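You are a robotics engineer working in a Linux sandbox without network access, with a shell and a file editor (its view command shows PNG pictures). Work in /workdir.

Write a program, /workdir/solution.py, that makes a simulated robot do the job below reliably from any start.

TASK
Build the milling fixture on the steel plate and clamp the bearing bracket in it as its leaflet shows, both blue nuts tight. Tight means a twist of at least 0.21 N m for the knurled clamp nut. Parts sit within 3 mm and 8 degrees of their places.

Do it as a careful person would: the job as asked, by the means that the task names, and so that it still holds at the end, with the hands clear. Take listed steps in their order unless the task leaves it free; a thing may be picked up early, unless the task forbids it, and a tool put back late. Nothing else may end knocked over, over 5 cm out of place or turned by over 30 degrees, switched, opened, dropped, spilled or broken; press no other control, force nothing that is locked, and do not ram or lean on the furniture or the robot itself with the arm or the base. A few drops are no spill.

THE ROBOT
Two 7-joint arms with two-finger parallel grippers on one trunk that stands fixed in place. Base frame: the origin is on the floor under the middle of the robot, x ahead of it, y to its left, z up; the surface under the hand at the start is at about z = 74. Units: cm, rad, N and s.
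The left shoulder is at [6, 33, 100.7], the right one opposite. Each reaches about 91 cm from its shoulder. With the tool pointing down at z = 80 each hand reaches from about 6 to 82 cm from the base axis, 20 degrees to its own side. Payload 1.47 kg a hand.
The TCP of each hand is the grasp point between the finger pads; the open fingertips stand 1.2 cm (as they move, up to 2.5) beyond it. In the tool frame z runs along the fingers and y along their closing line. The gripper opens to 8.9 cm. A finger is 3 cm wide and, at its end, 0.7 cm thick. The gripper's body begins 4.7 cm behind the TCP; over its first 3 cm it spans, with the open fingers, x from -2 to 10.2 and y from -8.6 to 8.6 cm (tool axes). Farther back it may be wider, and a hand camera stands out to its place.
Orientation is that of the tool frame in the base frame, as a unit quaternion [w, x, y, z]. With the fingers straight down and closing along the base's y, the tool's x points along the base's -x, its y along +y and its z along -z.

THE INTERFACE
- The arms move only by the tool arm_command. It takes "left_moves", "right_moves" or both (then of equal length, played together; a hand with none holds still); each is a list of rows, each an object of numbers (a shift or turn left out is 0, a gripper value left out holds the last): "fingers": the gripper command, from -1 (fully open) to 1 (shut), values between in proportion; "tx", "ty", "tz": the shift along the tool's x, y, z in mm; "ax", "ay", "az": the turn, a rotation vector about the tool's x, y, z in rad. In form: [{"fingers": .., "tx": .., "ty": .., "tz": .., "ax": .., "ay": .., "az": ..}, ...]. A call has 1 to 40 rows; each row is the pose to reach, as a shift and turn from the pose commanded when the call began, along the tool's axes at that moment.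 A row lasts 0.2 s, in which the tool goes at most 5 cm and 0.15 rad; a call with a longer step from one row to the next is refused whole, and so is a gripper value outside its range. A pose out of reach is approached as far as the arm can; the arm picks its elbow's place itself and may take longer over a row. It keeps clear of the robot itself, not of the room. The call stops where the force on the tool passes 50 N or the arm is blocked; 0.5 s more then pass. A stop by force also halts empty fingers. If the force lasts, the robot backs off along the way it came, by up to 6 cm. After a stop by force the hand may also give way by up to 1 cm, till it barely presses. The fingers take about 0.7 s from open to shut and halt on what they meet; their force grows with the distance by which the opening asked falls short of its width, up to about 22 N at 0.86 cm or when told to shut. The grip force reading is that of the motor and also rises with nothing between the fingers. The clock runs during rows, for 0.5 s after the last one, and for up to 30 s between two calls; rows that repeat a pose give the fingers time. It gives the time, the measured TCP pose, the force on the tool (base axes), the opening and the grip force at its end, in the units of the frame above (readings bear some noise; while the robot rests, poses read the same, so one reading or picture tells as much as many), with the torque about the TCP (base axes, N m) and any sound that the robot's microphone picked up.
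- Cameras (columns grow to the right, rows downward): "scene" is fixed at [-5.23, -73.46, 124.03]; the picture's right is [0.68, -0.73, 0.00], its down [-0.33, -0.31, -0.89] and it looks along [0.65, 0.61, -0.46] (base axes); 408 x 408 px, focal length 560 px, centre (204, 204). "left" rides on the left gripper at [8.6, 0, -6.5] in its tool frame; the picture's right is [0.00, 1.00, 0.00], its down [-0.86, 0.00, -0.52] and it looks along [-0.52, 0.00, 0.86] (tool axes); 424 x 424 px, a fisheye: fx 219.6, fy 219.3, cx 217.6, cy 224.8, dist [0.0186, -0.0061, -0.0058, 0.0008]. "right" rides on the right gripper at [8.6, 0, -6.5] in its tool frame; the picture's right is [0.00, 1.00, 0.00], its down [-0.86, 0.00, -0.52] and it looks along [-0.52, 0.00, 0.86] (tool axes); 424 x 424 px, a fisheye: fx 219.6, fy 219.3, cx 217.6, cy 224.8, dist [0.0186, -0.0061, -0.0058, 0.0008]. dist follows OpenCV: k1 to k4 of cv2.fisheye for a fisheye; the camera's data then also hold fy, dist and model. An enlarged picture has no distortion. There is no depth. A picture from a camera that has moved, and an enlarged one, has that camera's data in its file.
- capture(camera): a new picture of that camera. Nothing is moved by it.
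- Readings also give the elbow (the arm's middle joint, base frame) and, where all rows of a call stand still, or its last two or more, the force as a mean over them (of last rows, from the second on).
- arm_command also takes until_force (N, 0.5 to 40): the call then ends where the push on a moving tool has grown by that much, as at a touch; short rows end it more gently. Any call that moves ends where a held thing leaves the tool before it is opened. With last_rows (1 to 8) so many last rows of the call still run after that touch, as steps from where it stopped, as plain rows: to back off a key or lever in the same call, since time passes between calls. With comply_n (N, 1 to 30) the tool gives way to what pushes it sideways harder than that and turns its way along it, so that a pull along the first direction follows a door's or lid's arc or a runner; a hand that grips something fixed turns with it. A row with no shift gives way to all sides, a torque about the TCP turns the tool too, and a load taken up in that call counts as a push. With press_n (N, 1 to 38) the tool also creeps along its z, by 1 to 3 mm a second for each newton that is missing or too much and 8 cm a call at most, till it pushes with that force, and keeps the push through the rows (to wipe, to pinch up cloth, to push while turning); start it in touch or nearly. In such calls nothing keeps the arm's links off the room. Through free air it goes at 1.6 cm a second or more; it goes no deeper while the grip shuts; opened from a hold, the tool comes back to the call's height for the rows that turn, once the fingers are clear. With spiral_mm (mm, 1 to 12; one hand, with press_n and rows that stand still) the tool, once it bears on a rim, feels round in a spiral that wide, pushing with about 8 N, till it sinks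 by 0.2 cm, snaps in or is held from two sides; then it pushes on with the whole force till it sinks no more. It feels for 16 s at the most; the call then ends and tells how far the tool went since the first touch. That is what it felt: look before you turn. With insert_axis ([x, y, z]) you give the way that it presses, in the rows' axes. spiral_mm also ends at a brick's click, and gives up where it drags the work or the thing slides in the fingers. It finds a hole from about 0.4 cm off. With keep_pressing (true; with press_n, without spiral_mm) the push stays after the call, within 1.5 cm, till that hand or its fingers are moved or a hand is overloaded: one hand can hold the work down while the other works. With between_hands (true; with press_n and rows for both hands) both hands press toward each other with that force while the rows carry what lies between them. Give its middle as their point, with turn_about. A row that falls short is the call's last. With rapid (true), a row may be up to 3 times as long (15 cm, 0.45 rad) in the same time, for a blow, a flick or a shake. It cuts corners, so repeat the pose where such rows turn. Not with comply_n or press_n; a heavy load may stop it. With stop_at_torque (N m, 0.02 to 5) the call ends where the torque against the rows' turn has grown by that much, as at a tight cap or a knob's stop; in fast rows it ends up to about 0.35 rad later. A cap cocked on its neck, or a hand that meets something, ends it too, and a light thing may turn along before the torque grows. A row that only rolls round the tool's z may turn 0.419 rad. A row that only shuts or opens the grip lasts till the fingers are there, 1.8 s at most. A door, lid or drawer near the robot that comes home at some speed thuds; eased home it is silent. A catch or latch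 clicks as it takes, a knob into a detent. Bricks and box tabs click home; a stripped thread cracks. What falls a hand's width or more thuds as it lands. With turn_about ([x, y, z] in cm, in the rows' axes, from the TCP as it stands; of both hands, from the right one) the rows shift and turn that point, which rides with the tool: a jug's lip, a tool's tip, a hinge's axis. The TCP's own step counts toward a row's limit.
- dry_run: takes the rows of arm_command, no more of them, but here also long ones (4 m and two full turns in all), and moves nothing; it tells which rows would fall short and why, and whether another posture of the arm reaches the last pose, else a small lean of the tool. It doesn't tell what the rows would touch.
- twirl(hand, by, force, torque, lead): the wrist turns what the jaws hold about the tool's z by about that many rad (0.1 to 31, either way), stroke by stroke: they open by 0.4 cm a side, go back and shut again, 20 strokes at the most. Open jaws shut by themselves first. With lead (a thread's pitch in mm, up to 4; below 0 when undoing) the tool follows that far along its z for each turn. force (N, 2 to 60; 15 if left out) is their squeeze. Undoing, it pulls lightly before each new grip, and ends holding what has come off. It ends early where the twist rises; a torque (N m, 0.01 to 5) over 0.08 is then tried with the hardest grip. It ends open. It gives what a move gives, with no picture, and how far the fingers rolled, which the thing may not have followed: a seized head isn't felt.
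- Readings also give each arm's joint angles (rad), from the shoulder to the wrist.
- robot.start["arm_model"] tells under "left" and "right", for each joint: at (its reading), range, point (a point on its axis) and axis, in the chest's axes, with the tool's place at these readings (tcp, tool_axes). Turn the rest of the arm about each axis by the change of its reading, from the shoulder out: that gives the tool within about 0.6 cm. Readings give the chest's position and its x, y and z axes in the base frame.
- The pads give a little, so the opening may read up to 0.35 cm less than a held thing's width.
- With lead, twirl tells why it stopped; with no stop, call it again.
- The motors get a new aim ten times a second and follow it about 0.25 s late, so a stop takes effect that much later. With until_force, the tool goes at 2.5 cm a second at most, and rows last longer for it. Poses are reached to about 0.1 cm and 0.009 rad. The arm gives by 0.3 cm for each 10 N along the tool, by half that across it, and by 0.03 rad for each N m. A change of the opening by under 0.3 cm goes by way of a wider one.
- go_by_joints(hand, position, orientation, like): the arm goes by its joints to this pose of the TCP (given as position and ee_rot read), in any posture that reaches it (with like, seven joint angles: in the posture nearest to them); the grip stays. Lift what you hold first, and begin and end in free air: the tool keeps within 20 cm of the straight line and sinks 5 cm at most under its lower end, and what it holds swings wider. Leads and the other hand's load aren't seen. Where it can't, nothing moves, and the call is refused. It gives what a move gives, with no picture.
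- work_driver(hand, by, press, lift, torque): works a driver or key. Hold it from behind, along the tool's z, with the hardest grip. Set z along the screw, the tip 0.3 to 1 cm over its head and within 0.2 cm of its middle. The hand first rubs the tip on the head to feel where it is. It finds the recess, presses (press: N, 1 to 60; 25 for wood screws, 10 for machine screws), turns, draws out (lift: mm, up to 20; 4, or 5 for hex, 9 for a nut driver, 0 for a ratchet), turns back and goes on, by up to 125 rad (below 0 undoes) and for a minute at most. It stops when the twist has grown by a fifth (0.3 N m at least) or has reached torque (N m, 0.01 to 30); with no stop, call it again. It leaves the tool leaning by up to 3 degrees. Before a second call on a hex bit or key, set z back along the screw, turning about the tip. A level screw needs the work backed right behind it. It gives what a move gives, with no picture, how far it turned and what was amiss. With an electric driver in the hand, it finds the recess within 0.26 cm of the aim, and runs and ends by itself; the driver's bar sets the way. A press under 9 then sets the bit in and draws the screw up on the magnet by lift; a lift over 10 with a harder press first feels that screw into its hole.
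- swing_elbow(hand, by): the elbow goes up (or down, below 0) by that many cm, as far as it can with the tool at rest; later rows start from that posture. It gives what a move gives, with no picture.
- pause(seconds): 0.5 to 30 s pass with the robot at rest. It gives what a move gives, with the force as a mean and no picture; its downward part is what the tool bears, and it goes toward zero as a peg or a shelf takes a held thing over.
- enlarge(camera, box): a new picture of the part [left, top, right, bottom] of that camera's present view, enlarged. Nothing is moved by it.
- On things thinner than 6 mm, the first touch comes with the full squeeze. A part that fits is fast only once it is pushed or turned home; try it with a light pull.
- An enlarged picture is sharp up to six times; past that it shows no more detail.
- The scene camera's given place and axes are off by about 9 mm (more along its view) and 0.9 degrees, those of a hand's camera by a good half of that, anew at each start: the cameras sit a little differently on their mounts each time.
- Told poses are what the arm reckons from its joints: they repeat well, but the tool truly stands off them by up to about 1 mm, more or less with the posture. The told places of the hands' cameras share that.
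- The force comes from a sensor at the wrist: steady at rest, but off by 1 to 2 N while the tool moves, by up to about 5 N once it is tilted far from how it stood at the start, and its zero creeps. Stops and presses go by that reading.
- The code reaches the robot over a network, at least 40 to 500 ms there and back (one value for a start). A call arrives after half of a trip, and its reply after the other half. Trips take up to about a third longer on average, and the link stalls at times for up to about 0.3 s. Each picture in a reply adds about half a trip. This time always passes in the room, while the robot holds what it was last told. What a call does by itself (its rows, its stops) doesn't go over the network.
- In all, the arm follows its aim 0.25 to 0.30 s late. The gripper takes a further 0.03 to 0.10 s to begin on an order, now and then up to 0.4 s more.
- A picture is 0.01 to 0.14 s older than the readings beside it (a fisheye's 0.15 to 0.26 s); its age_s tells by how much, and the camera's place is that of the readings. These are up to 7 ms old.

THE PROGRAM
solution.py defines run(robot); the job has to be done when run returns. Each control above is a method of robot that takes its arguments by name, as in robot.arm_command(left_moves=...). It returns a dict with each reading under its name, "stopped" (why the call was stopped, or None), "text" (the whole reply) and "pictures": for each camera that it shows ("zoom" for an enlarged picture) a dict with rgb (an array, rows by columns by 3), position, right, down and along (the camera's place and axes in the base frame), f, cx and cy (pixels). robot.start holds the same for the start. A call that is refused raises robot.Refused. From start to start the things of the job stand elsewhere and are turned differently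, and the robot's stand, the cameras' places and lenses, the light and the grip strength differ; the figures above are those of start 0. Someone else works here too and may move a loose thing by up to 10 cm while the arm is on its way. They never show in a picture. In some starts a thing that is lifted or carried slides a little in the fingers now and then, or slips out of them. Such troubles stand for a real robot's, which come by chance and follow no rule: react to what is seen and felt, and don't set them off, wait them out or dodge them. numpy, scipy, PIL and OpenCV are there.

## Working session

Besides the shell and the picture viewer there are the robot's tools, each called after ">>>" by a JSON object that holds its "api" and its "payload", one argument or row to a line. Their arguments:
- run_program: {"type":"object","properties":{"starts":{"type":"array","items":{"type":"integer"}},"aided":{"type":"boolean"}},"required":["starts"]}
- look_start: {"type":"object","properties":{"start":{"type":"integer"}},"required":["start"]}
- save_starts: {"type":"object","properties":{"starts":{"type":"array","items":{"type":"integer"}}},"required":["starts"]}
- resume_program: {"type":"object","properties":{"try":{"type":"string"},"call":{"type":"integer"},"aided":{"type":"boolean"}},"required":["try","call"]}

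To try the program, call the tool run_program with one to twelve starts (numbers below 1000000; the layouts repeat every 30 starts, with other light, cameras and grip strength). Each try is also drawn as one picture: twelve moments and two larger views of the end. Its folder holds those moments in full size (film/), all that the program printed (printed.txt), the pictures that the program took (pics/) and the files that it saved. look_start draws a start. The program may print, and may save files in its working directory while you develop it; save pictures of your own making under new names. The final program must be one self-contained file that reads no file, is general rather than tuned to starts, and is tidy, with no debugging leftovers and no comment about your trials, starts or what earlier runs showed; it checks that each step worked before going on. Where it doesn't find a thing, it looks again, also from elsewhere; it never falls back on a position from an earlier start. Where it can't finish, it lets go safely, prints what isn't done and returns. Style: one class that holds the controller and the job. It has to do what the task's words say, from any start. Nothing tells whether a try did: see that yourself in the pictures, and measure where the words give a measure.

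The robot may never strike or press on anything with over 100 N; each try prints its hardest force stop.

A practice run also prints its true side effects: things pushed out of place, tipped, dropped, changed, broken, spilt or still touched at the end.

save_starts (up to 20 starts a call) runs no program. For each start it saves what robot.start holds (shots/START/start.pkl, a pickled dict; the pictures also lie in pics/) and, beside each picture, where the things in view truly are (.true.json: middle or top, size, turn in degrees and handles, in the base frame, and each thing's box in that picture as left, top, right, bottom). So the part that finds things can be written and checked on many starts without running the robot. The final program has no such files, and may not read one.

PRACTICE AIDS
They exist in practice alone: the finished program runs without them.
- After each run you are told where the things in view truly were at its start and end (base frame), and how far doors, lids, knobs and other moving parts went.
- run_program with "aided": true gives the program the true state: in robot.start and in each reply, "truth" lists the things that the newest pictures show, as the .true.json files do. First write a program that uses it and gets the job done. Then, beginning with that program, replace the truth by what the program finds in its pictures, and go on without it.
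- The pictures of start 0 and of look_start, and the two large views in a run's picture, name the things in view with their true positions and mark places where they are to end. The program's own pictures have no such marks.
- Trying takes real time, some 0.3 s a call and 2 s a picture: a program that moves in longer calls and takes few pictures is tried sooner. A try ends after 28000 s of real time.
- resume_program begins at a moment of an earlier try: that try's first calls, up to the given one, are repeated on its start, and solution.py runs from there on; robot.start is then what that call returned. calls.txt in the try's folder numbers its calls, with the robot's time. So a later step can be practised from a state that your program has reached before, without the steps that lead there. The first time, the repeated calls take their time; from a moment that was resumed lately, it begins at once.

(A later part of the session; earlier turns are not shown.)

```bash
cd /workdir; cat dev/src/a_geometry.py
```

```text
"""Builds the milling fixture on the steel plate and clamps the bearing bracket in it.

The hand cameras are calibrated on the plate, and every part is found by fitting a model of its edges to pictures.
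Grasps are chosen against a height map of the bench; a part that cannot go straight to its place is set down and
taken again. Lengths are in cm. A pose is a 4 x 4 matrix; a course is a tool pose as (x, y, z, heading, pitch, roll).
The plate's frame has its origin in the middle of the plate's top, x to the right and y away from the robot.
"""
from itertools import product
from types import SimpleNamespace as Record

import cv2
import numpy as np
from scipy.spatial.transform import Rotation

cv2.setNumThreads(1)


# ---------------------------------------------------------------- geometry

UP = np.array([0.0, 0.0, 1.0])
TOOL_DOWN = np.diag([1.0, -1.0, -1.0])


def turn(x=0.0, y=0.0, z=0.0):
    return cv2.Rodrigues(np.array([x, y, z], float))[0]


def frame(origin=(0, 0, 0), axes=np.eye(3)):
    pose = np.eye(4)
    pose[:3, :3], pose[:3, 3] = axes, origin
    return pose


def apply(pose, points):
    return np.asarray(points, float) @ pose[:3, :3].T + pose[:3, 3]


def invert(pose):
    return frame(-pose[:3, 3] @ pose[:3, :3], pose[:3, :3].T)


def nudge(step):
    return frame(step[:3], turn(*step[3:]))


def raised(pose, height):
    return frame(height * UP) @ pose


def apart(a, b):
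    return np.linalg.norm(a[:3, 3] - b[:3, 3])


def slant(pose):
    return np.arccos(np.clip(pose[2, 2], -1, 1))


def tool_pose(course):
    return frame(course[:3], turn(z=course[3]) @ turn(y=-course[4]) @ turn(x=course[5]) @ TOOL_DOWN)


def course_of(tool, near_heading):
    heading, pitch, roll = Rotation.from_matrix(tool[:3, :3] @ TOOL_DOWN).as_euler("ZYX")
    heading += 2 * np.pi * round((near_heading - heading) / (2 * np.pi))
    return np.r_[tool[:3, 3], heading, -pitch, roll]


def subdivide(courses, shift, angle):
    """The courses after the first, with enough between them that no step is longer than shift or angle."""
    steps = []
    for a, b in zip(courses, courses[1:]):
        heading, pitch, roll = np.abs(b - a)[3:]
        count = np.ceil(max(np.linalg.norm((b - a)[:3]) / shift, np.hypot(heading + roll, pitch) / angle, 1))
        steps += list(np.linspace(a, b, int(count) + 1)[1:])
    return steps


def lattice(*axes):
    return np.array(list(product(*axes)), float)


def spaced(low, high, spacing):
    return np.linspace(low, high, int(np.ceil((high - low) / spacing - 1e-6)) + 1)


def box_skin(xs, ys, zs, spacing):
    points = lattice(*(spaced(*sorted(limits), spacing) for limits in (xs, ys, zs)))
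    return points[((points == points.min(0)) | (points == points.max(0))).any(1)]


def leanings(degrees, count):
    """Axes tilted by each of the angles, toward up to count sides."""
    return [turn(z=side) @ turn(y=tilt) for tilt in np.radians(degrees)
            for side in np.linspace(0, 2 * np.pi, max(1, round(count * np.sin(tilt))), endpoint=False)]


# ---------------------------------------------------------------- shapes
# A shape has edges (points with their tangents), convex pieces and a test for what lies inside it.
# A turned shape also has flanks: its profile, from which the outline for any eye is worked out.

def ring(centre, radius, spacing):
    angle = np.linspace(0, 2 * np.pi, max(8, int(2 * np.pi * radius / spacing)), endpoint=False)
    cos, sin, zero = np.cos(angle), np.sin(angle), np.zeros_like(angle)
    return np.c_[centre + radius * np.c_[cos, sin, zero], -sin, cos, zero]


def line(start, end, spacing):
    way = np.subtract(end, start)
    length = np.linalg.norm(way)
    count = max(1, round(length / spacing))
    share = (np.arange(count)[:, None] + 0.5) / count
    return np.c_[start + share * way, np.tile(way / length, (count, 1))]


def turned(profile, bore=0.0, spacing=0.12):
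    """A shape from (radius, height) pairs listed upward."""
    radii, heights = np.array(profile, float).T
    rings = [ring((0, 0, z), r, spacing) for r, z in profile]
    bores = [ring((0, 0, z), bore, spacing) for z in heights[[0, -1]] if bore]
    flanks = [line((r0, 0, z0), (r1, 0, z1), spacing)
              for (r0, z0), (r1, z1) in zip(profile, profile[1:]) if z1 - z0 > 0.2]

    def inside(points):
        radius = np.hypot(points[..., 0], points[..., 1])
        return (radius >= bore) & (radius < np.interp(points[..., 2], heights, radii, 0, 0))

    return Record(edges=np.vstack(rings + bores), flanks=np.vstack(flanks), inside=inside,
                  pieces=[np.vstack(pair)[:, :3] for pair in zip(rings, rings[1:])])


def blocks(prisms, holes, spacing=0.2):
    """A shape from prisms (anticlockwise x, z corners; half width) and rims of holes (x, y, z, radius)."""
    edges = [ring(hole[:3], hole[3], 0.6 * spacing) for hole in holes]
    walls = []
    for corners, half in prisms:
        planes = [(0, 1, 0, half), (0, -1, 0, half)]
        for (x0, z0), (x1, z1) in zip(corners, corners[1:] + corners[:1]):
            edges += [line((x0, y, z0), (x1, y, z1), spacing) for y in (-half, half)]
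            edges.append(line((x0, -half, z0), (x0, half, z0), spacing))
            planes.append((z0 - z1, 0, x1 - x0, x0 * z1 - x1 * z0))
        walls.append(np.array(planes))

    def inside(points):
        flat = points.reshape(-1, 3).T
        return np.any([(planes[:, :3] @ flat > -planes[:, 3:]).all(0) for planes in walls], 0).reshape(points.shape[:-1])

    return Record(edges=np.vstack(edges), flanks=None, inside=inside,
                  pieces=[np.array([(x, y, z) for x, z in corners for y in (-half, half)]) for corners, half in prisms])


def rectangle(half, bottom, top):
    return [(-half, bottom), (half, bottom), (half, top), (-half, top)]


def edges_facing(shape, eye):
    """The edges and outlines of a shape that show from an eye in the shape's own frame."""
    edges = shape.edges
    if shape.flanks is not None:
        r, z, dr, dz = shape.flanks[:, [0, 2, 3, 5]].T
        cos = (r + (eye[2] - z) * dr / dz) / max(np.hypot(*eye[:2]), 1e-6)
        r, z, dr, dz, cos = (a[np.abs(cos) < 1] for a in (r + 0.003, z, dr, dz, cos))
        for side in (-1, 1):
            angle = np.arctan2(eye[1], eye[0]) + side * np.arccos(cos)
            x, y = np.cos(angle), np.sin(angle)
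            edges = np.vstack([edges, np.c_[r * x, r * y, z, dr * x, dr * y, dz]])
    rays = eye - edges[:, :3]
    rays /= np.linalg.norm(rays, axis=1, keepdims=True)
    steps = 0.05 + 4.5 * np.linspace(0, 1, 16) ** 2
    return edges[~shape.inside(edges[:, None, :3] + rays[:, None] * steps[:, None]).any(1)]


# ---------------------------------------------------------------- the robot

SHOULDERS = {"right": np.array([6, -33, 100.7]), "left": np.array([6, 33, 100.7])}
PARKED = {"right": np.array([45, -56, 100, -0.53, 0, 0]), "left": np.array([45, 56, 100, 0.53, 0, 0])}
ELBOW_UP = [-0.53, 0.1, 0, 1.9, 0, 1.3, 0]
FULL_OPENING, FINGER_PLAY = 8.88, 1.05
WRIST_LENGTH, WRIST_OFFSET, ARM_LENGTH = 24.7, 7.6, 64.4
CAMERA = frame((8.6, 0, -6.5), turn(y=-0.545) @ turn(z=np.pi / 2))


def fingertip(width):
    """How far the fingertips stand beyond the TCP at this opening."""
    return np.sqrt(5.5 ** 2 - (width / 2 - 0.9) ** 2) - 3.0


def finger_boxes(width):
    tip, face = fingertip(width), width / 2
    return [box for side in (-1, 1) for box in (
        ((-1.5, 1.5), (side * face, side * (face + 0.7)), (tip - 4.0, tip)),
        ((-0.8, 0.8), (side * (face + 0.7), side * (face + 1.25)), (tip - 4.5, tip - 0.9)))]


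def hand_points(width):
    """Points on the fingers, and sparser ones on the rest of the hand, in the tool's frame."""
    tip = fingertip(width)
    fingers = np.vstack([box_skin(*box, 0.55) for box in finger_boxes(width)])
    fingers[(np.abs(fingers[:, 0]) == 1.5) & (fingers[:, 2] == tip)] *= [0.92, 1, 1 - 0.12 / tip]
    span = min(8.6, 5.2 + width / 2)
    body = np.vstack([box_skin((-1.3, 1.3), (-span, span), (tip - 7.1, tip - 4.5), 1.35),
                      box_skin((-3.3, 3.3), (-4.9, 4.9), (-12, -4.7), 2.5),
                      box_skin((-5.6, -2.5), (-1.8, 1.8), (-13, -7.3), 1.9),
                      box_skin((4.5, 9.6), (-2, 2), (-8, -5.6), 2.1),
                      lattice([11.4], (-2, 0, 2), (-8.6, -10.5)),
                      lattice((-4, 0, 4), (-4, 0, 4), (-16, -22, -28))])
    return fingers, body


def arm_strain(hand, tools, swing_limit=2.6, slack=0.0):
    """A cost for each tool pose that grows toward the limits of the arm, and is infinite beyond them."""
    pointing = tools[:, :3, 2]
    wrist = tools[:, :3, 3] - WRIST_LENGTH * pointing - SHOULDERS[hand]
    along = (wrist * pointing).sum(1)
    across = np.linalg.norm(wrist - along[:, None] * pointing, axis=1)
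    stretch = np.hypot(across - WRIST_OFFSET, along)
    swing = np.arccos(np.clip((wrist * tools[:, :3, 0]).sum(1) / across, -1, 1))
    tilt = np.arccos(np.clip(-pointing[:, 2], -1, 1))
    possible = (stretch < ARM_LENGTH + slack) & (wrist[:, 0] > 12) & (across > 15) & (swing <= swing_limit) & (tilt < 1.2 + slack)
    return np.where(possible, 1.2 * tilt ** 2 + 0.05 * swing ** 3 + 0.8 * np.exp(stretch - ARM_LENGTH), np.inf)


# ---------------------------------------------------------------- the kit

PLATE_TOP = 76.8
TABLE, BOARD, RACK = -2.8, -2.0, -0.4
STUDS, STUD_TOP = [(-7.4, 0), (7.4, 0)], 5.1
PAD_HOLES = [(-4, 1.7), (-4, -1.7), (4, 0)]
PIN_HOLES = [(1.2, 1.8), (-1.2, -1.8)]
POST_HOLES = [(-10.6, 0), (10.6, 0)]
PLATE_HOLES = PAD_HOLES + PIN_HOLES + POST_HOLES + list(product((-10.6, -4, 4, 10.6), (-5, 5)))
WASHER_PEGS = [(18, -7), (23.5, -7)]
PLATE = blocks([(rectangle(12.75, BOARD, 0), 6.76)], [(x, y, 0, 0.555) for x, y in PLATE_HOLES], 0.35)
PLATE.edges = PLATE.edges[PLATE.edges[:, 2] > -1e-6]
BOARD_BLOCK = lattice((-33.8, 33.8), (-19.8, 9.8), (TABLE, BOARD))
RACK_BLOCK = lattice((-31.5, -17.5), (-11.5, 4.5), (BOARD, RACK))
RACK_HOLES = list(product((-29.4, -24.4, -19.4), (2.4, -3.6, -9.6)))
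LABEL_BLOCK = lattice((-5.2, 5.2), (-7, -5.3), (BOARD, 0))
LETTERING = lattice((-6.6, 6.6), (-19.4, -17.4), [BOARD])
NEXT_BENCH = lattice((-66, -47), (-25, 45), (TABLE, 3))
UPRIGHTS = [np.vstack([ring((x, y, z), radius, 0.1)[:, :3] for z in heights]) for places, radius, heights in (
    (STUDS, 0.4, (0, STUD_TOP)), (STUDS, 0.75, (0, 0.7)), (WASHER_PEGS, 0.7, (BOARD, -1.2))) for x, y in places]
HOLES = [ring((x, y, z), 0.7, 0.2)[:, :3] for places, z in ((PLATE_HOLES, 0), (RACK_HOLES, RACK)) for x, y in places]


def list_grasps(shape, faces):
    """Tool poses in a part's frame that hold it by one of its pairs of faces (width, heading, x range, z range)."""
    grasps = []
    for width, heading, xs, zs in faces:
        contact = lattice(spaced(*xs, 0.1), [0], spaced(*zs, 0.1))
        middle = contact.mean(0)
        share = 0.1 if shape.flanks is not None else 0.006
        hand = np.vstack(hand_points(width + 0.2))
        for pitch, aside, depth in product(np.radians(np.arange(-180, 180, 10)), (0, -0.6, 0.6, -1.1, 1.1),
                                           (0.15, 0.35, 0.55, 0.8, 1.1)):
            axes = turn(y=-pitch) @ TOOL_DOWN
            tool = frame(middle - axes @ [aside, 0, fingertip(width) - depth], axes)
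            x, _, z = apply(invert(tool), contact).T
            cover = np.clip(np.minimum(1.5 - np.abs(x), fingertip(width) - z) / 0.5, 0, 1).sum() * share
            tool = frame(axes=turn(z=heading)) @ tool
            if cover > 0.4 * min(zs[1] - zs[0], 1.2) and not shape.inside(apply(tool, hand)).any():
                grasps.append((tool, width, 0.6 / min(cover, 1.4) + 0.35 * abs(aside) + (width > 7)))
    return Record(**dict(zip(("tools", "widths", "costs"), map(np.array, zip(*grasps)))))


def spins(count):
    return np.array([frame(axes=turn(z=2 * np.pi * i / count)) for i in range(count)])


def kind_of_part(name, shape, colour, area, faces, places, entry, turns, alike=None, gap=0.0, stroke=0.0):
    """area: what it covers from above; places: (x, y, z, heading) on the plate; entry: how far above its place it
    first meets its mate; turns: the attitudes in which it may be found; alike: the turns of it that serve as well,
    unless it is round; gap: how far above its place it is let go; stroke: how far the hand has to turn it there."""
    points = np.vstack(shape.pieces)
    return Record(name=name, shape=shape, colour=colour, area=area, grasps=list_grasps(shape, faces), entry=entry,
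                  places=[frame(place[:3], turn(z=place[3])) for place in places], turns=turns, gap=gap, stroke=stroke,
                  round=alike is None, alike=spins(24) if alike is None else np.array(alike), points=points,
                  skin=shape.edges[::len(shape.edges) // 90, :3], radius=np.linalg.norm(points, axis=1).max())


def make_kit():
    """The kinds of part, in the order of the leaflet."""
    def peg(length, profile):
        return turned([(r, z - length / 2) for r, z in [(0.35, 0), (0.5, 0.15), (0.5, 1.2)] + profile])

    def at(holes, height):
        return [(x, y, height, 0) for x, y in holes]

    def rolled(headings, rolls):
        leans = [turn(x=roll) for roll in (0, 0.35, -0.35, np.pi, *rolls)] + [turn(y=0.3), turn(y=-0.3)]
        return [turn(z=heading) @ lean for heading in np.radians(headings) for lean in leans]

    tumbled = leanings((0, 75, 90, 105, 180), 24)
    pad = peg(2.6, [(0.9, 1.2), (0.9, 2.5), (0.8, 2.6)])
    pin = peg(4.3, [(0.75, 1.2), (0.75, 2.4), (0.49, 2.4), (0.49, 3.82), (0.28, 4.3)])
    post = peg(4.3, [(1.0, 1.2), (1.0, 3.52), (0.4, 3.52), (0.4, 3.98), (0.27, 4.3)])
    bracket = blocks([(rectangle(5.2, -1.7, -0.78), 2.8), (rectangle(2.79, -0.78, 1.7), 0.96)],
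                     [(x, y, -0.78, 0.56) for x, y in PIN_HOLES] + [(x, 0, 1.7, 0.48) for x in (-1.6, 0, 1.6)])
    strap = blocks([([(-3.95, -0.6), (3.95, -0.6), (3.95, -0.1), (2.28, 0.6), (-3.95, 0.6)], 1.2)],
                   lattice((-2.88, 0.35), [0], (-0.6, 0.6), [0.49]))
    washer = turned([(1.08, -0.3), (1.08, 0.3)], 0.49, 0.08)
    nut = turned([(1.0, -0.9), (1.0, -0.41), (1.44, -0.28), (1.44, 0.76), (1.36, 0.9)], 0.41)
    axis, quarter = (0, 0), np.pi / 2
    return [
        kind_of_part("rest pad", pad, "gold", 2.5, [(1.8, 0, axis, (-0.1, 1.2))], at(PAD_HOLES, 0.1), 1.2, tumbled),
        kind_of_part("locating pin", pin, "steel", 1.0,
                     [(1.5, 0, axis, (-0.95, 0.25)), (1.0, 0, axis, (0.3, 1.6)), (1.0, 0, axis, (-2.0, -1.0))],
                     at(PIN_HOLES, 0.95), 1.2, tumbled),
        kind_of_part("heel post", post, "red", 3.0, [(2.0, 0, axis, (-0.95, 1.35))], at(POST_HOLES, 0.95), 1.2, tumbled),
        kind_of_part("bearing bracket", bracket, "steel", 50,
                     [(1.92, 0, (-2.7, 2.7), (-0.3, 1.7)), (5.58, quarter, (-0.9, 0.9), (-0.3, 1.7))],
                     [(0, 0, 3.1, 0)], 1.7, rolled(range(0, 180, 6), (2.2, -2.2)), alike=spins(2)),
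        kind_of_part("clamping strap", strap, "black", 17,
                     [(width, heading + back, xs, (-0.6, 0.6)) for back in (0, np.pi)
                      for width, heading, xs in ((2.4, 0, (-2.0, 2.0)), (7.9, quarter, (-1.2, 1.2)))],
                     [(-7.75, 0, 2.92, 0), (7.75, 0, 2.92, np.pi)], 2.8, rolled(range(0, 360, 8), (quarter, -quarter)),
                     alike=[frame(axes=turn(x=roll)) for roll in (0, 0.06, -0.06, 0.12, -0.12)]),
        kind_of_part("thick washer", washer, "steel", 3.0, [(2.15, 0, axis, (-0.3, 0.3))], at(STUDS, 3.82), 1.6,
                     leanings((0, 20), 16), gap=0.5),
        kind_of_part("clamp nut", nut, "blue", 5.0, [(2.9, 0, axis, (-0.3, 0.8))], at(STUDS, 5.02), 1.0,
                     leanings((0, 28, 60, 90, 120, 180), 16), stroke=1.55)]
```

```bash
cd /workdir; cat dev/src/b_vision.py
```

```text
# ---------------------------------------------------------------- pictures

def make_view(picture, tool, width, mount, white):
    """A picture with its camera's pose and its field of edge directions, scaled by the picture's own noise."""
    rgb = picture["rgb"]
    smooth = cv2.GaussianBlur(rgb.astype(np.float32), (0, 0), 1.1)
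    gx, gy = (cv2.Sobel(smooth, -1, *order, scale=1 / 8) for order in ((1, 0), (0, 1)))
    xx, yy, xy = ((a * b).sum(2) for a, b in ((gx, gx), (gy, gy), (gx, gy)))
    noise = np.float32(np.percentile((xx + yy)[::3, ::3], 35) + 0.03)
    u, _, vt = np.linalg.svd(np.array([picture["right"], picture["down"], picture["along"]]).T)
    told = frame(picture["position"], u @ vt)
    return Record(rgb=smooth / np.float32(white), grain=np.dstack([xx - yy, 2 * xy]) / noise, told=told,
                  pose=told @ mount, f=picture["f"], centre=np.array([picture["cx"], picture["cy"]]) - 0.5,
                  tool=tool, width=width)


def to_pixels(view, points, camera=None):
    camera = view.pose if camera is None else camera
    local = (points - camera[:3, 3]) @ camera[:3, :3]
    return view.centre + view.f * local[..., :2] / np.maximum(local[..., 2:], 0.1)


def sample(image, pixels):
    return cv2.remap(image, pixels.astype(np.float32), None, cv2.INTER_LINEAR)


def overhead(view, middle, radius, size=480):
    """The view as if its camera looked straight down, cut to what lies within radius of a point."""
    pose = frame(view.pose[:3, 3], TOOL_DOWN)
    x, y, depth = apply(invert(pose), middle)
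    f = size * depth / (2 * radius)
    centre = size / 2 - f * np.array([x, y]) / depth
    rays = np.dstack([*((np.mgrid[:size, :size][::-1] - centre[:, None, None] + 0.5) / f), np.ones((size, size))])
    pixels = to_pixels(view, apply(pose, 50 * rays)).astype(np.float32)
    picture = dict(rgb=cv2.remap(view.rgb, pixels, None, cv2.INTER_LINEAR, borderMode=cv2.BORDER_REFLECT), f=f, cx=centre[0],
                   cy=centre[1], position=pose[:3, 3], right=pose[:3, 0], down=pose[:3, 1], along=pose[:3, 2])
    return make_view(picture, view.tool, view.width, np.eye(4), np.ones(3))


def colour_mask(view, colour):
    red, green, blue = np.moveaxis(view.rgb + 4, -1, 0)
    redness, blueness = np.log(red / green), np.log(blue / green)
    neutral = (redness > -0.13) & (redness < 0.13) & (blueness > -0.2) & (blueness < 0.22)
    dark = (green < 0.68 * np.median(green)) & (blueness > 0.01)
    return {"gold": (blueness < -0.42) & (redness < 0.5), "red": redness > 0.5, "blue": blueness > 0.25,
            "black": neutral & dark, "steel": neutral & ~dark, "grey": neutral, "glare": neutral & (green > 225)}[colour]


def silhouette(view, pieces, grow=0):
    mask = np.zeros(view.rgb.shape[:2], np.uint8)
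    for piece in pieces:
        cv2.fillConvexPoly(mask, cv2.convexHull(np.clip(to_pixels(view, piece), -9999, 9999).astype(np.int32)), 1)
    return cv2.dilate(mask, np.ones((2 * grow + 1,) * 2, np.uint8)) > 0


def behind_fingers(view, points):
    local = apply(invert(view.tool), np.vstack([points, view.pose[:3, 3]]))
    starts, rays = local[:-1, None], local[-1] - local[:-1, None] + 1e-9
    boxes = np.sort(finger_boxes(view.width + 0.1)) + [[-0.15, 0.15], [0, 0], [-3, 0.15]]
    crossings = np.sort((boxes - starts[..., None]) / rays[..., None])
    return (np.maximum(crossings[..., 0].max(2), 0) < np.minimum(crossings[..., 1].min(2), 1)).any(1)


def outline(view, shape, pose):
    """The visible edge points of a shape, with their pixels and their normals in the picture."""
    edges = edges_facing(shape, apply(invert(pose), view.pose[:3, 3]))
    points = apply(pose, edges[:, :3])
    pixels = to_pixels(view, points)
    along = to_pixels(view, apply(pose, edges[:, :3] + 0.01 * edges[:, 3:])) - pixels
    length = np.linalg.norm(along, axis=1) + 1e-9
    keep = (pixels > 4).all(1) & (pixels < np.array(view.rgb.shape[1::-1]) - 5).all(1)
    keep &= (length > 0.3 * np.median(length)) & ~behind_fingers(view, points)
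    return edges[keep, :3], pixels[keep], along[keep, ::-1] * [-1, 1] / length[keep, None]


def match(view, shape, pose, reach):
    """For each edge point of the shape, the likeliest edge of the picture within reach of it."""
    points, pixels, normals = outline(view, shape, pose)
    scale = view.f / apart(pose, view.pose)
    offset = weight = np.zeros(0)
    if len(points):
        span = max(2.5, reach * scale)
        steps = np.arange(-int(span) - 1, int(span) + 2)
        grain = sample(view.grain, pixels[:, None] + steps[:, None] * normals[:, None])
        nx, ny = normals.T[..., None]
        edge = np.sqrt(np.maximum(grain[..., 0] * (nx * nx - ny * ny) + grain[..., 1] * 2 * nx * ny, 0))
        low, mid, high = edge[:, :-2], edge[:, 1:-1], edge[:, 2:]
        clear = mid ** 2 / (mid ** 2 + 16) * ((mid > low) & (mid >= high))
        best = np.argmax(clear * mid ** 0.25 * np.exp(-(steps[1:-1] / span) ** 2), 1)
        low, mid, high, weight = (a[np.arange(len(best)), best] for a in (low, mid, high, clear))
        offset = steps[best + 1] + np.clip(0.5 * (high - low) / np.maximum(2 * mid - low - high, 1e-6), -0.5, 0.5)
    return Record(view=view, points=points, found=pixels + offset[:, None] * normals, normals=normals,
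                  weight=weight, offset=offset, scale=scale)


def misfit(matched, pose, camera=None):
    pixels = to_pixels(matched.view, apply(pose, matched.points), camera)
    return ((pixels - matched.found) * matched.normals).sum(1) / matched.scale


def solve(residuals, start, weight, tolerance, spread):
    """One step of robust least squares, for unknowns that are expected within spread of zero."""
    errors = residuals(start)
    slope = np.array([(residuals(start + step) - errors) / 1e-4 for step in 1e-4 * np.eye(len(start))]).T
    prior = np.diag(1 / np.square(spread))
    step = np.zeros(len(start))
    for _ in range(3):
        trust = weight / (1 + ((errors + slope @ step) / tolerance) ** 2) ** 2 / (2 * tolerance) ** 2
        step = -np.linalg.solve(slope.T @ (trust[:, None] * slope) + prior, slope.T @ (trust * errors) + prior @ start)
    return start + step


def fit(views, shape, pose, spread, reaches=(0.25, 0.2, 0.12, 0.08, 0.05), axes=np.eye(3)):
    """The nearby pose that suits one or two views best. spread: the likely shifts along and turns about the axes.
    Two views may disagree by a small shift, as the arm knows its own place only so well."""
    pivot = frame(pose[:3, 3], axes)
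    local = invert(pivot) @ pose
    sides = np.arange(len(views)) - (len(views) - 1) / 2

    def poses(values):
        return [frame(side * values[6:]) @ pivot @ nudge(values[:6]) @ local for side in sides]

    step = np.zeros(9)
    for reach in reaches:
        found = [match(view, shape, seen, reach) for view, seen in zip(views, poses(step))]
        step = solve(lambda values: np.concatenate(list(map(misfit, found, poses(values)))), step,
                     np.concatenate([m.weight for m in found]), max(reach / 2, 1.2 / found[0].scale), [*spread, 0.03, 0.03, 0.03])
    return pivot @ nudge(step[:6]) @ local


def support(views, shape, pose):
    """For each edge point in each view, from 0 to 1, how well the picture bears it out."""
    found = [match(view, shape, pose if len(views) == 1 else fit([view], shape, pose, [0.05] * 3 + [1e-4] * 3, (0.12, 0.07)), 0.05)
             for view in views]
    return np.concatenate([m.weight * np.exp(-0.5 * (m.offset / max(1.2, 0.03 * m.scale)) ** 2) for m in found] + [[0]])


def likely_poses(views, shape, middle, turns, shifts, count, detail, weigh=None):
    """The best shift from the middle for each of the turns, best first, by correlating edge directions.
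    detail: pixels to a cm; weigh: gives for a turn how plausible each of the shifts is."""
    tables = []
    for view in views:
        shrink = min(1.0, detail * np.linalg.norm(middle - view.pose[:3, 3]) / view.f)
        field = view.grain / (np.linalg.norm(view.grain, axis=2, keepdims=True) + 16)
        field = cv2.resize(cv2.GaussianBlur(field, (0, 0), 0.9 / shrink), None, fx=shrink, fy=shrink,
                           interpolation=cv2.INTER_AREA)
        cells = np.rint((to_pixels(view, middle + shifts) + 0.5) * shrink - 0.5).astype(int)
        tables.append((view, shrink, cv2.split(field), *np.clip(cells, 0, np.array(field.shape[1::-1]) - 1).T))
    ranked = []
    for axes in turns:
        score = np.zeros(len(shifts))
        for view, shrink, fields, columns, rows in tables:
            _, pixels, normals = outline(view, shape, frame(middle, axes))
            cells = np.rint((pixels - to_pixels(view, middle)) * shrink).astype(int)
            half = np.abs(cells).max(initial=1)
            stamp = np.zeros((2, 2 * half + 1, 2 * half + 1), np.float32)
            stamp[:, cells[:, 1] + half, cells[:, 0] + half] = normals[:, 0] ** 2 - normals[:, 1] ** 2, 2 * normals.prod(1)
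            agreement = sum(cv2.filter2D(field, -1, layer, borderType=cv2.BORDER_CONSTANT)
                            for field, layer in zip(fields, stamp))
            score += agreement[rows, columns] / np.sqrt(np.square(stamp).sum() + 1)
        score *= weigh(axes) if weigh else 1
        ranked.append((score.max(), frame(middle + shifts[score.argmax()], axes)))
    return [pose for _, pose in sorted(ranked, key=lambda entry: -entry[0])[:count]]


def merit(views, shape, pose):
    return (support(views, shape, pose) - 0.2).sum()


def best_supported(views, shape, poses):
    return max(poses, key=lambda pose: merit(views, shape, pose))


def locate(view, shape, pose, spread, axes=np.eye(3), turns=((0, 0, 0),)):
    """Like fit, for one view, but first tries all shifts within three spreads and all the turns about the axes."""
    shifts = lattice(*(spaced(-3 * side, 3 * side, 0.035) for side in spread[:2]), [0]) @ axes.T
    attitudes = [turn(*(axes @ angles)) @ pose[:3, :3] for angles in turns]
    guesses = likely_poses([view], shape, pose[:3, 3], attitudes, shifts, 3, detail=28)
    poses = [fit([view], shape, guess, spread, (0.1, 0.07, 0.05), axes) for guess in guesses]
    return best_supported([view], shape, poses + [fit([view], shape, pose, spread, axes=axes)])


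def clarity(views, kind, pose):
    """From 0 to 1, how well the views show the edges of a part of this kind here; 0 where the colour is wrong."""
    pieces = [apply(pose, piece) for piece in kind.shape.pieces]
    colours = {"gold": ("gold", "glare"), "steel": ("grey",), "black": ("grey",)}.get(kind.colour, (kind.colour,))
    coloured = [np.any([colour_mask(view, colour) for colour in colours], 0)[silhouette(view, pieces)] for view in views]
    return support(views, kind.shape, pose).mean() * (np.concatenate(coloured + [[0]]).mean() > 0.12)


def plate_in(view, plate, window, headings=(0,)):
    """The plate's pose by one view of a camera that is not yet calibrated, and how well the view supports it."""
    shifts = lattice(*[spaced(-window, window, 0.2)] * 2, [0])
    turns = [turn(z=heading) @ plate[:3, :3] for heading in headings]
    guesses = [likely_poses([view], PLATE, plate[:3, 3] + rise * UP, turns, shifts, 1, detail=5)[0] for rise in spaced(-1.6, 1.6, 0.8)]
    poses = [fit([view], PLATE, guess, [2, 2, 2, 0.03, 0.03, 0.1], (0.8, 0.6, 0.5, 0.3, 0.15, 0.08, 0.05)) for guess in guesses]
    pose = best_supported([view], PLATE, poses)
    return pose, support([view], PLATE, pose).mean()


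def calibrate(views, plate):
    """From views of the plate by one hand: the plate's pose, and how that hand's camera truly sits."""
    seen = [(view, *plate_in(view, plate, 3.0)) for view in views]
    found = [match(view, PLATE, pose, 0.05) for view, pose, shown in seen if shown > 0.6]
    if len(found) < 3:
        raise RuntimeError("the plate did not show well enough")

    def poses(values):
        return plate @ frame(values[6:9], turn(z=values[9])), nudge(values[:6])

    def residuals(values):
        pose, mount = poses(values)
        return np.concatenate([misfit(m, pose, m.view.told @ mount) for m in found])

    weight = np.concatenate([m.weight * (np.abs(m.offset) < 1.5) for m in found])
    values = np.zeros(10)
    for tolerance in (3, 0.5, 0.2, 0.2):
        values = solve(residuals, values, 10 * weight * tolerance ** 2, tolerance, [0.5] * 3 + [0.012] * 3 + [2, 2, 0.02, 0.1])
    return poses(values)


# ---------------------------------------------------------------- maps of the bench, in the plate's frame

CELL, MAP_CORNER, MAP_SHAPE = 0.15, np.array([-60.0, -39.0]), (500, 800)
MARGINS = [(0.15, 0.1), (0.45, 0.2), (0.75, 0.4), (1.5, 1.0)]
TALLEST_LOOSE = 2.4


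def disc(radius):
    size = 2 * round(radius) + 1
    return cv2.getStructuringElement(cv2.MORPH_ELLIPSE, (size, size))


def map_points(height, stride):
    rows, columns = np.mgrid[:MAP_SHAPE[0]:stride, :MAP_SHAPE[1]:stride]
    return np.dstack([MAP_CORNER[0] + CELL * columns, MAP_CORNER[1] + CELL * rows, np.full(rows.shape, height)])


def map_cells(points):
    cells = np.clip(np.rint((points[..., :2] - MAP_CORNER) / CELL).astype(int), 0, np.array(MAP_SHAPE[::-1]) - 1)
    return cells[..., 1], cells[..., 0]


def with_pieces(heights, pieces):
    heights = heights.copy()
    for piece in pieces:
        mask = np.zeros(MAP_SHAPE, np.uint8)
        cv2.fillConvexPoly(mask, cv2.convexHull(np.int32(map_cells(piece)[::-1]).T.copy()), 1)
        heights[(mask > 0) & (heights < piece[:, 2].max())] = piece[:, 2].max()
    return heights


def with_margins(heights):
    """The map grown sideways and upward by each of the margins. The last one also clears parts not yet seen."""
    layers = np.array([cv2.dilate(heights, disc(side / CELL)) + above for side, above in MARGINS])
    layers[-1] = np.maximum(layers[-1], TALLEST_LOOSE + 0.6)
    return layers


def collides(layers, tools, points, levels):
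    """For each tool pose in the plate's frame, whether any of its points is under the map of that point's level."""
    hits = [np.zeros(0, bool)]
    for first in range(0, len(tools), 400):
        some = tools[first:first + 400]
        moved = points @ some[:, :3, :3].transpose(0, 2, 1) + some[:, None, :3, 3]
        hits.append((moved[..., 2] < layers[(levels, *map_cells(moved))]).any(1))
    return np.concatenate(hits)


def backdrop(views, plate):
    """The heights of the leaflet and the rag behind the board, rising from where the views show their front edges."""
    points = map_points(TABLE, 1)
    heights = np.full(MAP_SHAPE, TABLE, np.float32)
    pixels = [to_pixels(view, apply(plate, points)) for view in views]
    for colour, slope, tallest in (("grey", 2.4, 27), ("red", 1.5, 3.2)):
        seen = np.any([sample(np.uint8(colour_mask(view, colour)), at) for view, at in zip(views, pixels)], 0)
        seen = np.uint8(seen & (points[..., 1] > 11) & (np.abs(points[..., 0]) < 44))
        seen = cv2.morphologyEx(cv2.morphologyEx(seen, cv2.MORPH_CLOSE, disc(2)), cv2.MORPH_OPEN, disc(1.6 / CELL))
        depth = CELL * np.cumsum(np.maximum.accumulate(seen), 0)
        heights = np.maximum(heights, TABLE + np.minimum(slope * depth, tallest))
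    return heights.astype(np.float32)


def telltale(view, plate, kind, known, thorough):
    """For each pixel, how much it looks like a part of this kind that is none of the known pieces.
    Steel on the plate or the rack shows only by its contrast, which a thorough search heeds."""
    def covered(pieces, grow=3):
        return silhouette(view, [apply(plate, piece) for piece in pieces], grow)

    mask = np.float32(colour_mask(view, kind.colour))
    pale = [PLATE.pieces[0], RACK_BLOCK]
    if kind.colour == "gold":
        mask += 0.45 * colour_mask(view, "glare") * ~covered(pale)
    if kind.colour == "steel":
        grey = view.rgb[..., 1] + 4
        stark = np.abs(np.log(grey / cv2.medianBlur(np.uint8(grey.clip(0, 255)), 45))) > 0.3
        tops = cv2.erode(np.uint8(covered([block[block[:, 2] > BOARD] for block in pale], 0)), disc(4))
        mask = np.where(covered(pale), np.float32(0.8 * thorough) * stark * tops * ~covered(HOLES + UPRIGHTS), mask)
        mask[covered([LETTERING], 0)] *= 0.3
    fingers = [apply(view.tool, lattice(*box)) for box in finger_boxes(view.width)]
    return mask * ~(silhouette(view, known, 3) | silhouette(view, fingers, 20) | covered([LABEL_BLOCK]))


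def sightings(views, plate, kind, known, open_ground, thorough):
    """Places in the plate's frame, likeliest first, where the views show a patch of this kind's colour and size."""
    stride = 2
    points = map_points(-0.6, stride)
    inner, outer = (disc((kind.radius + extra) / CELL / stride).astype(np.float32) for extra in (0, 1.2))
    score, density = np.zeros((2, *points.shape[:2]), np.float32)
    for view in views:
        mask = telltale(view, plate, kind, known, thorough)
        pixels = to_pixels(view, apply(plate, points))
        seen = sample(cv2.blur(mask, (3, 3)), pixels) * open_ground[::stride, ::stride] * (CELL * stride) ** 2 / kind.area
        within, around = (cv2.filter2D(seen, -1, kernel, borderType=cv2.BORDER_CONSTANT) for kernel in (inner, outer))
        central = 1 - 0.3 * np.minimum(np.linalg.norm(pixels / mask.shape[::-1] - 0.5, axis=2), 1)
        alone = np.minimum(within, 1) * within / (2 * around - within + 0.01) * central
        better = alone > score
        score[better] = alone[better]
        density[better] = cv2.GaussianBlur(seen, (0, 0), 0.5 * kind.radius / CELL / stride)[better]
    found = []
    while score.max() > 0.2 and len(found) < 12:
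        distance = np.linalg.norm(points - points.reshape(-1, 3)[score.argmax()], axis=2)
        weight = (density * score)[distance < 0.8 * kind.radius] ** 4
        found.append(np.average(points[distance < 0.8 * kind.radius], 0, weight + 1e-30))
        score[distance < kind.radius + 0.8] = 0
    return found
```

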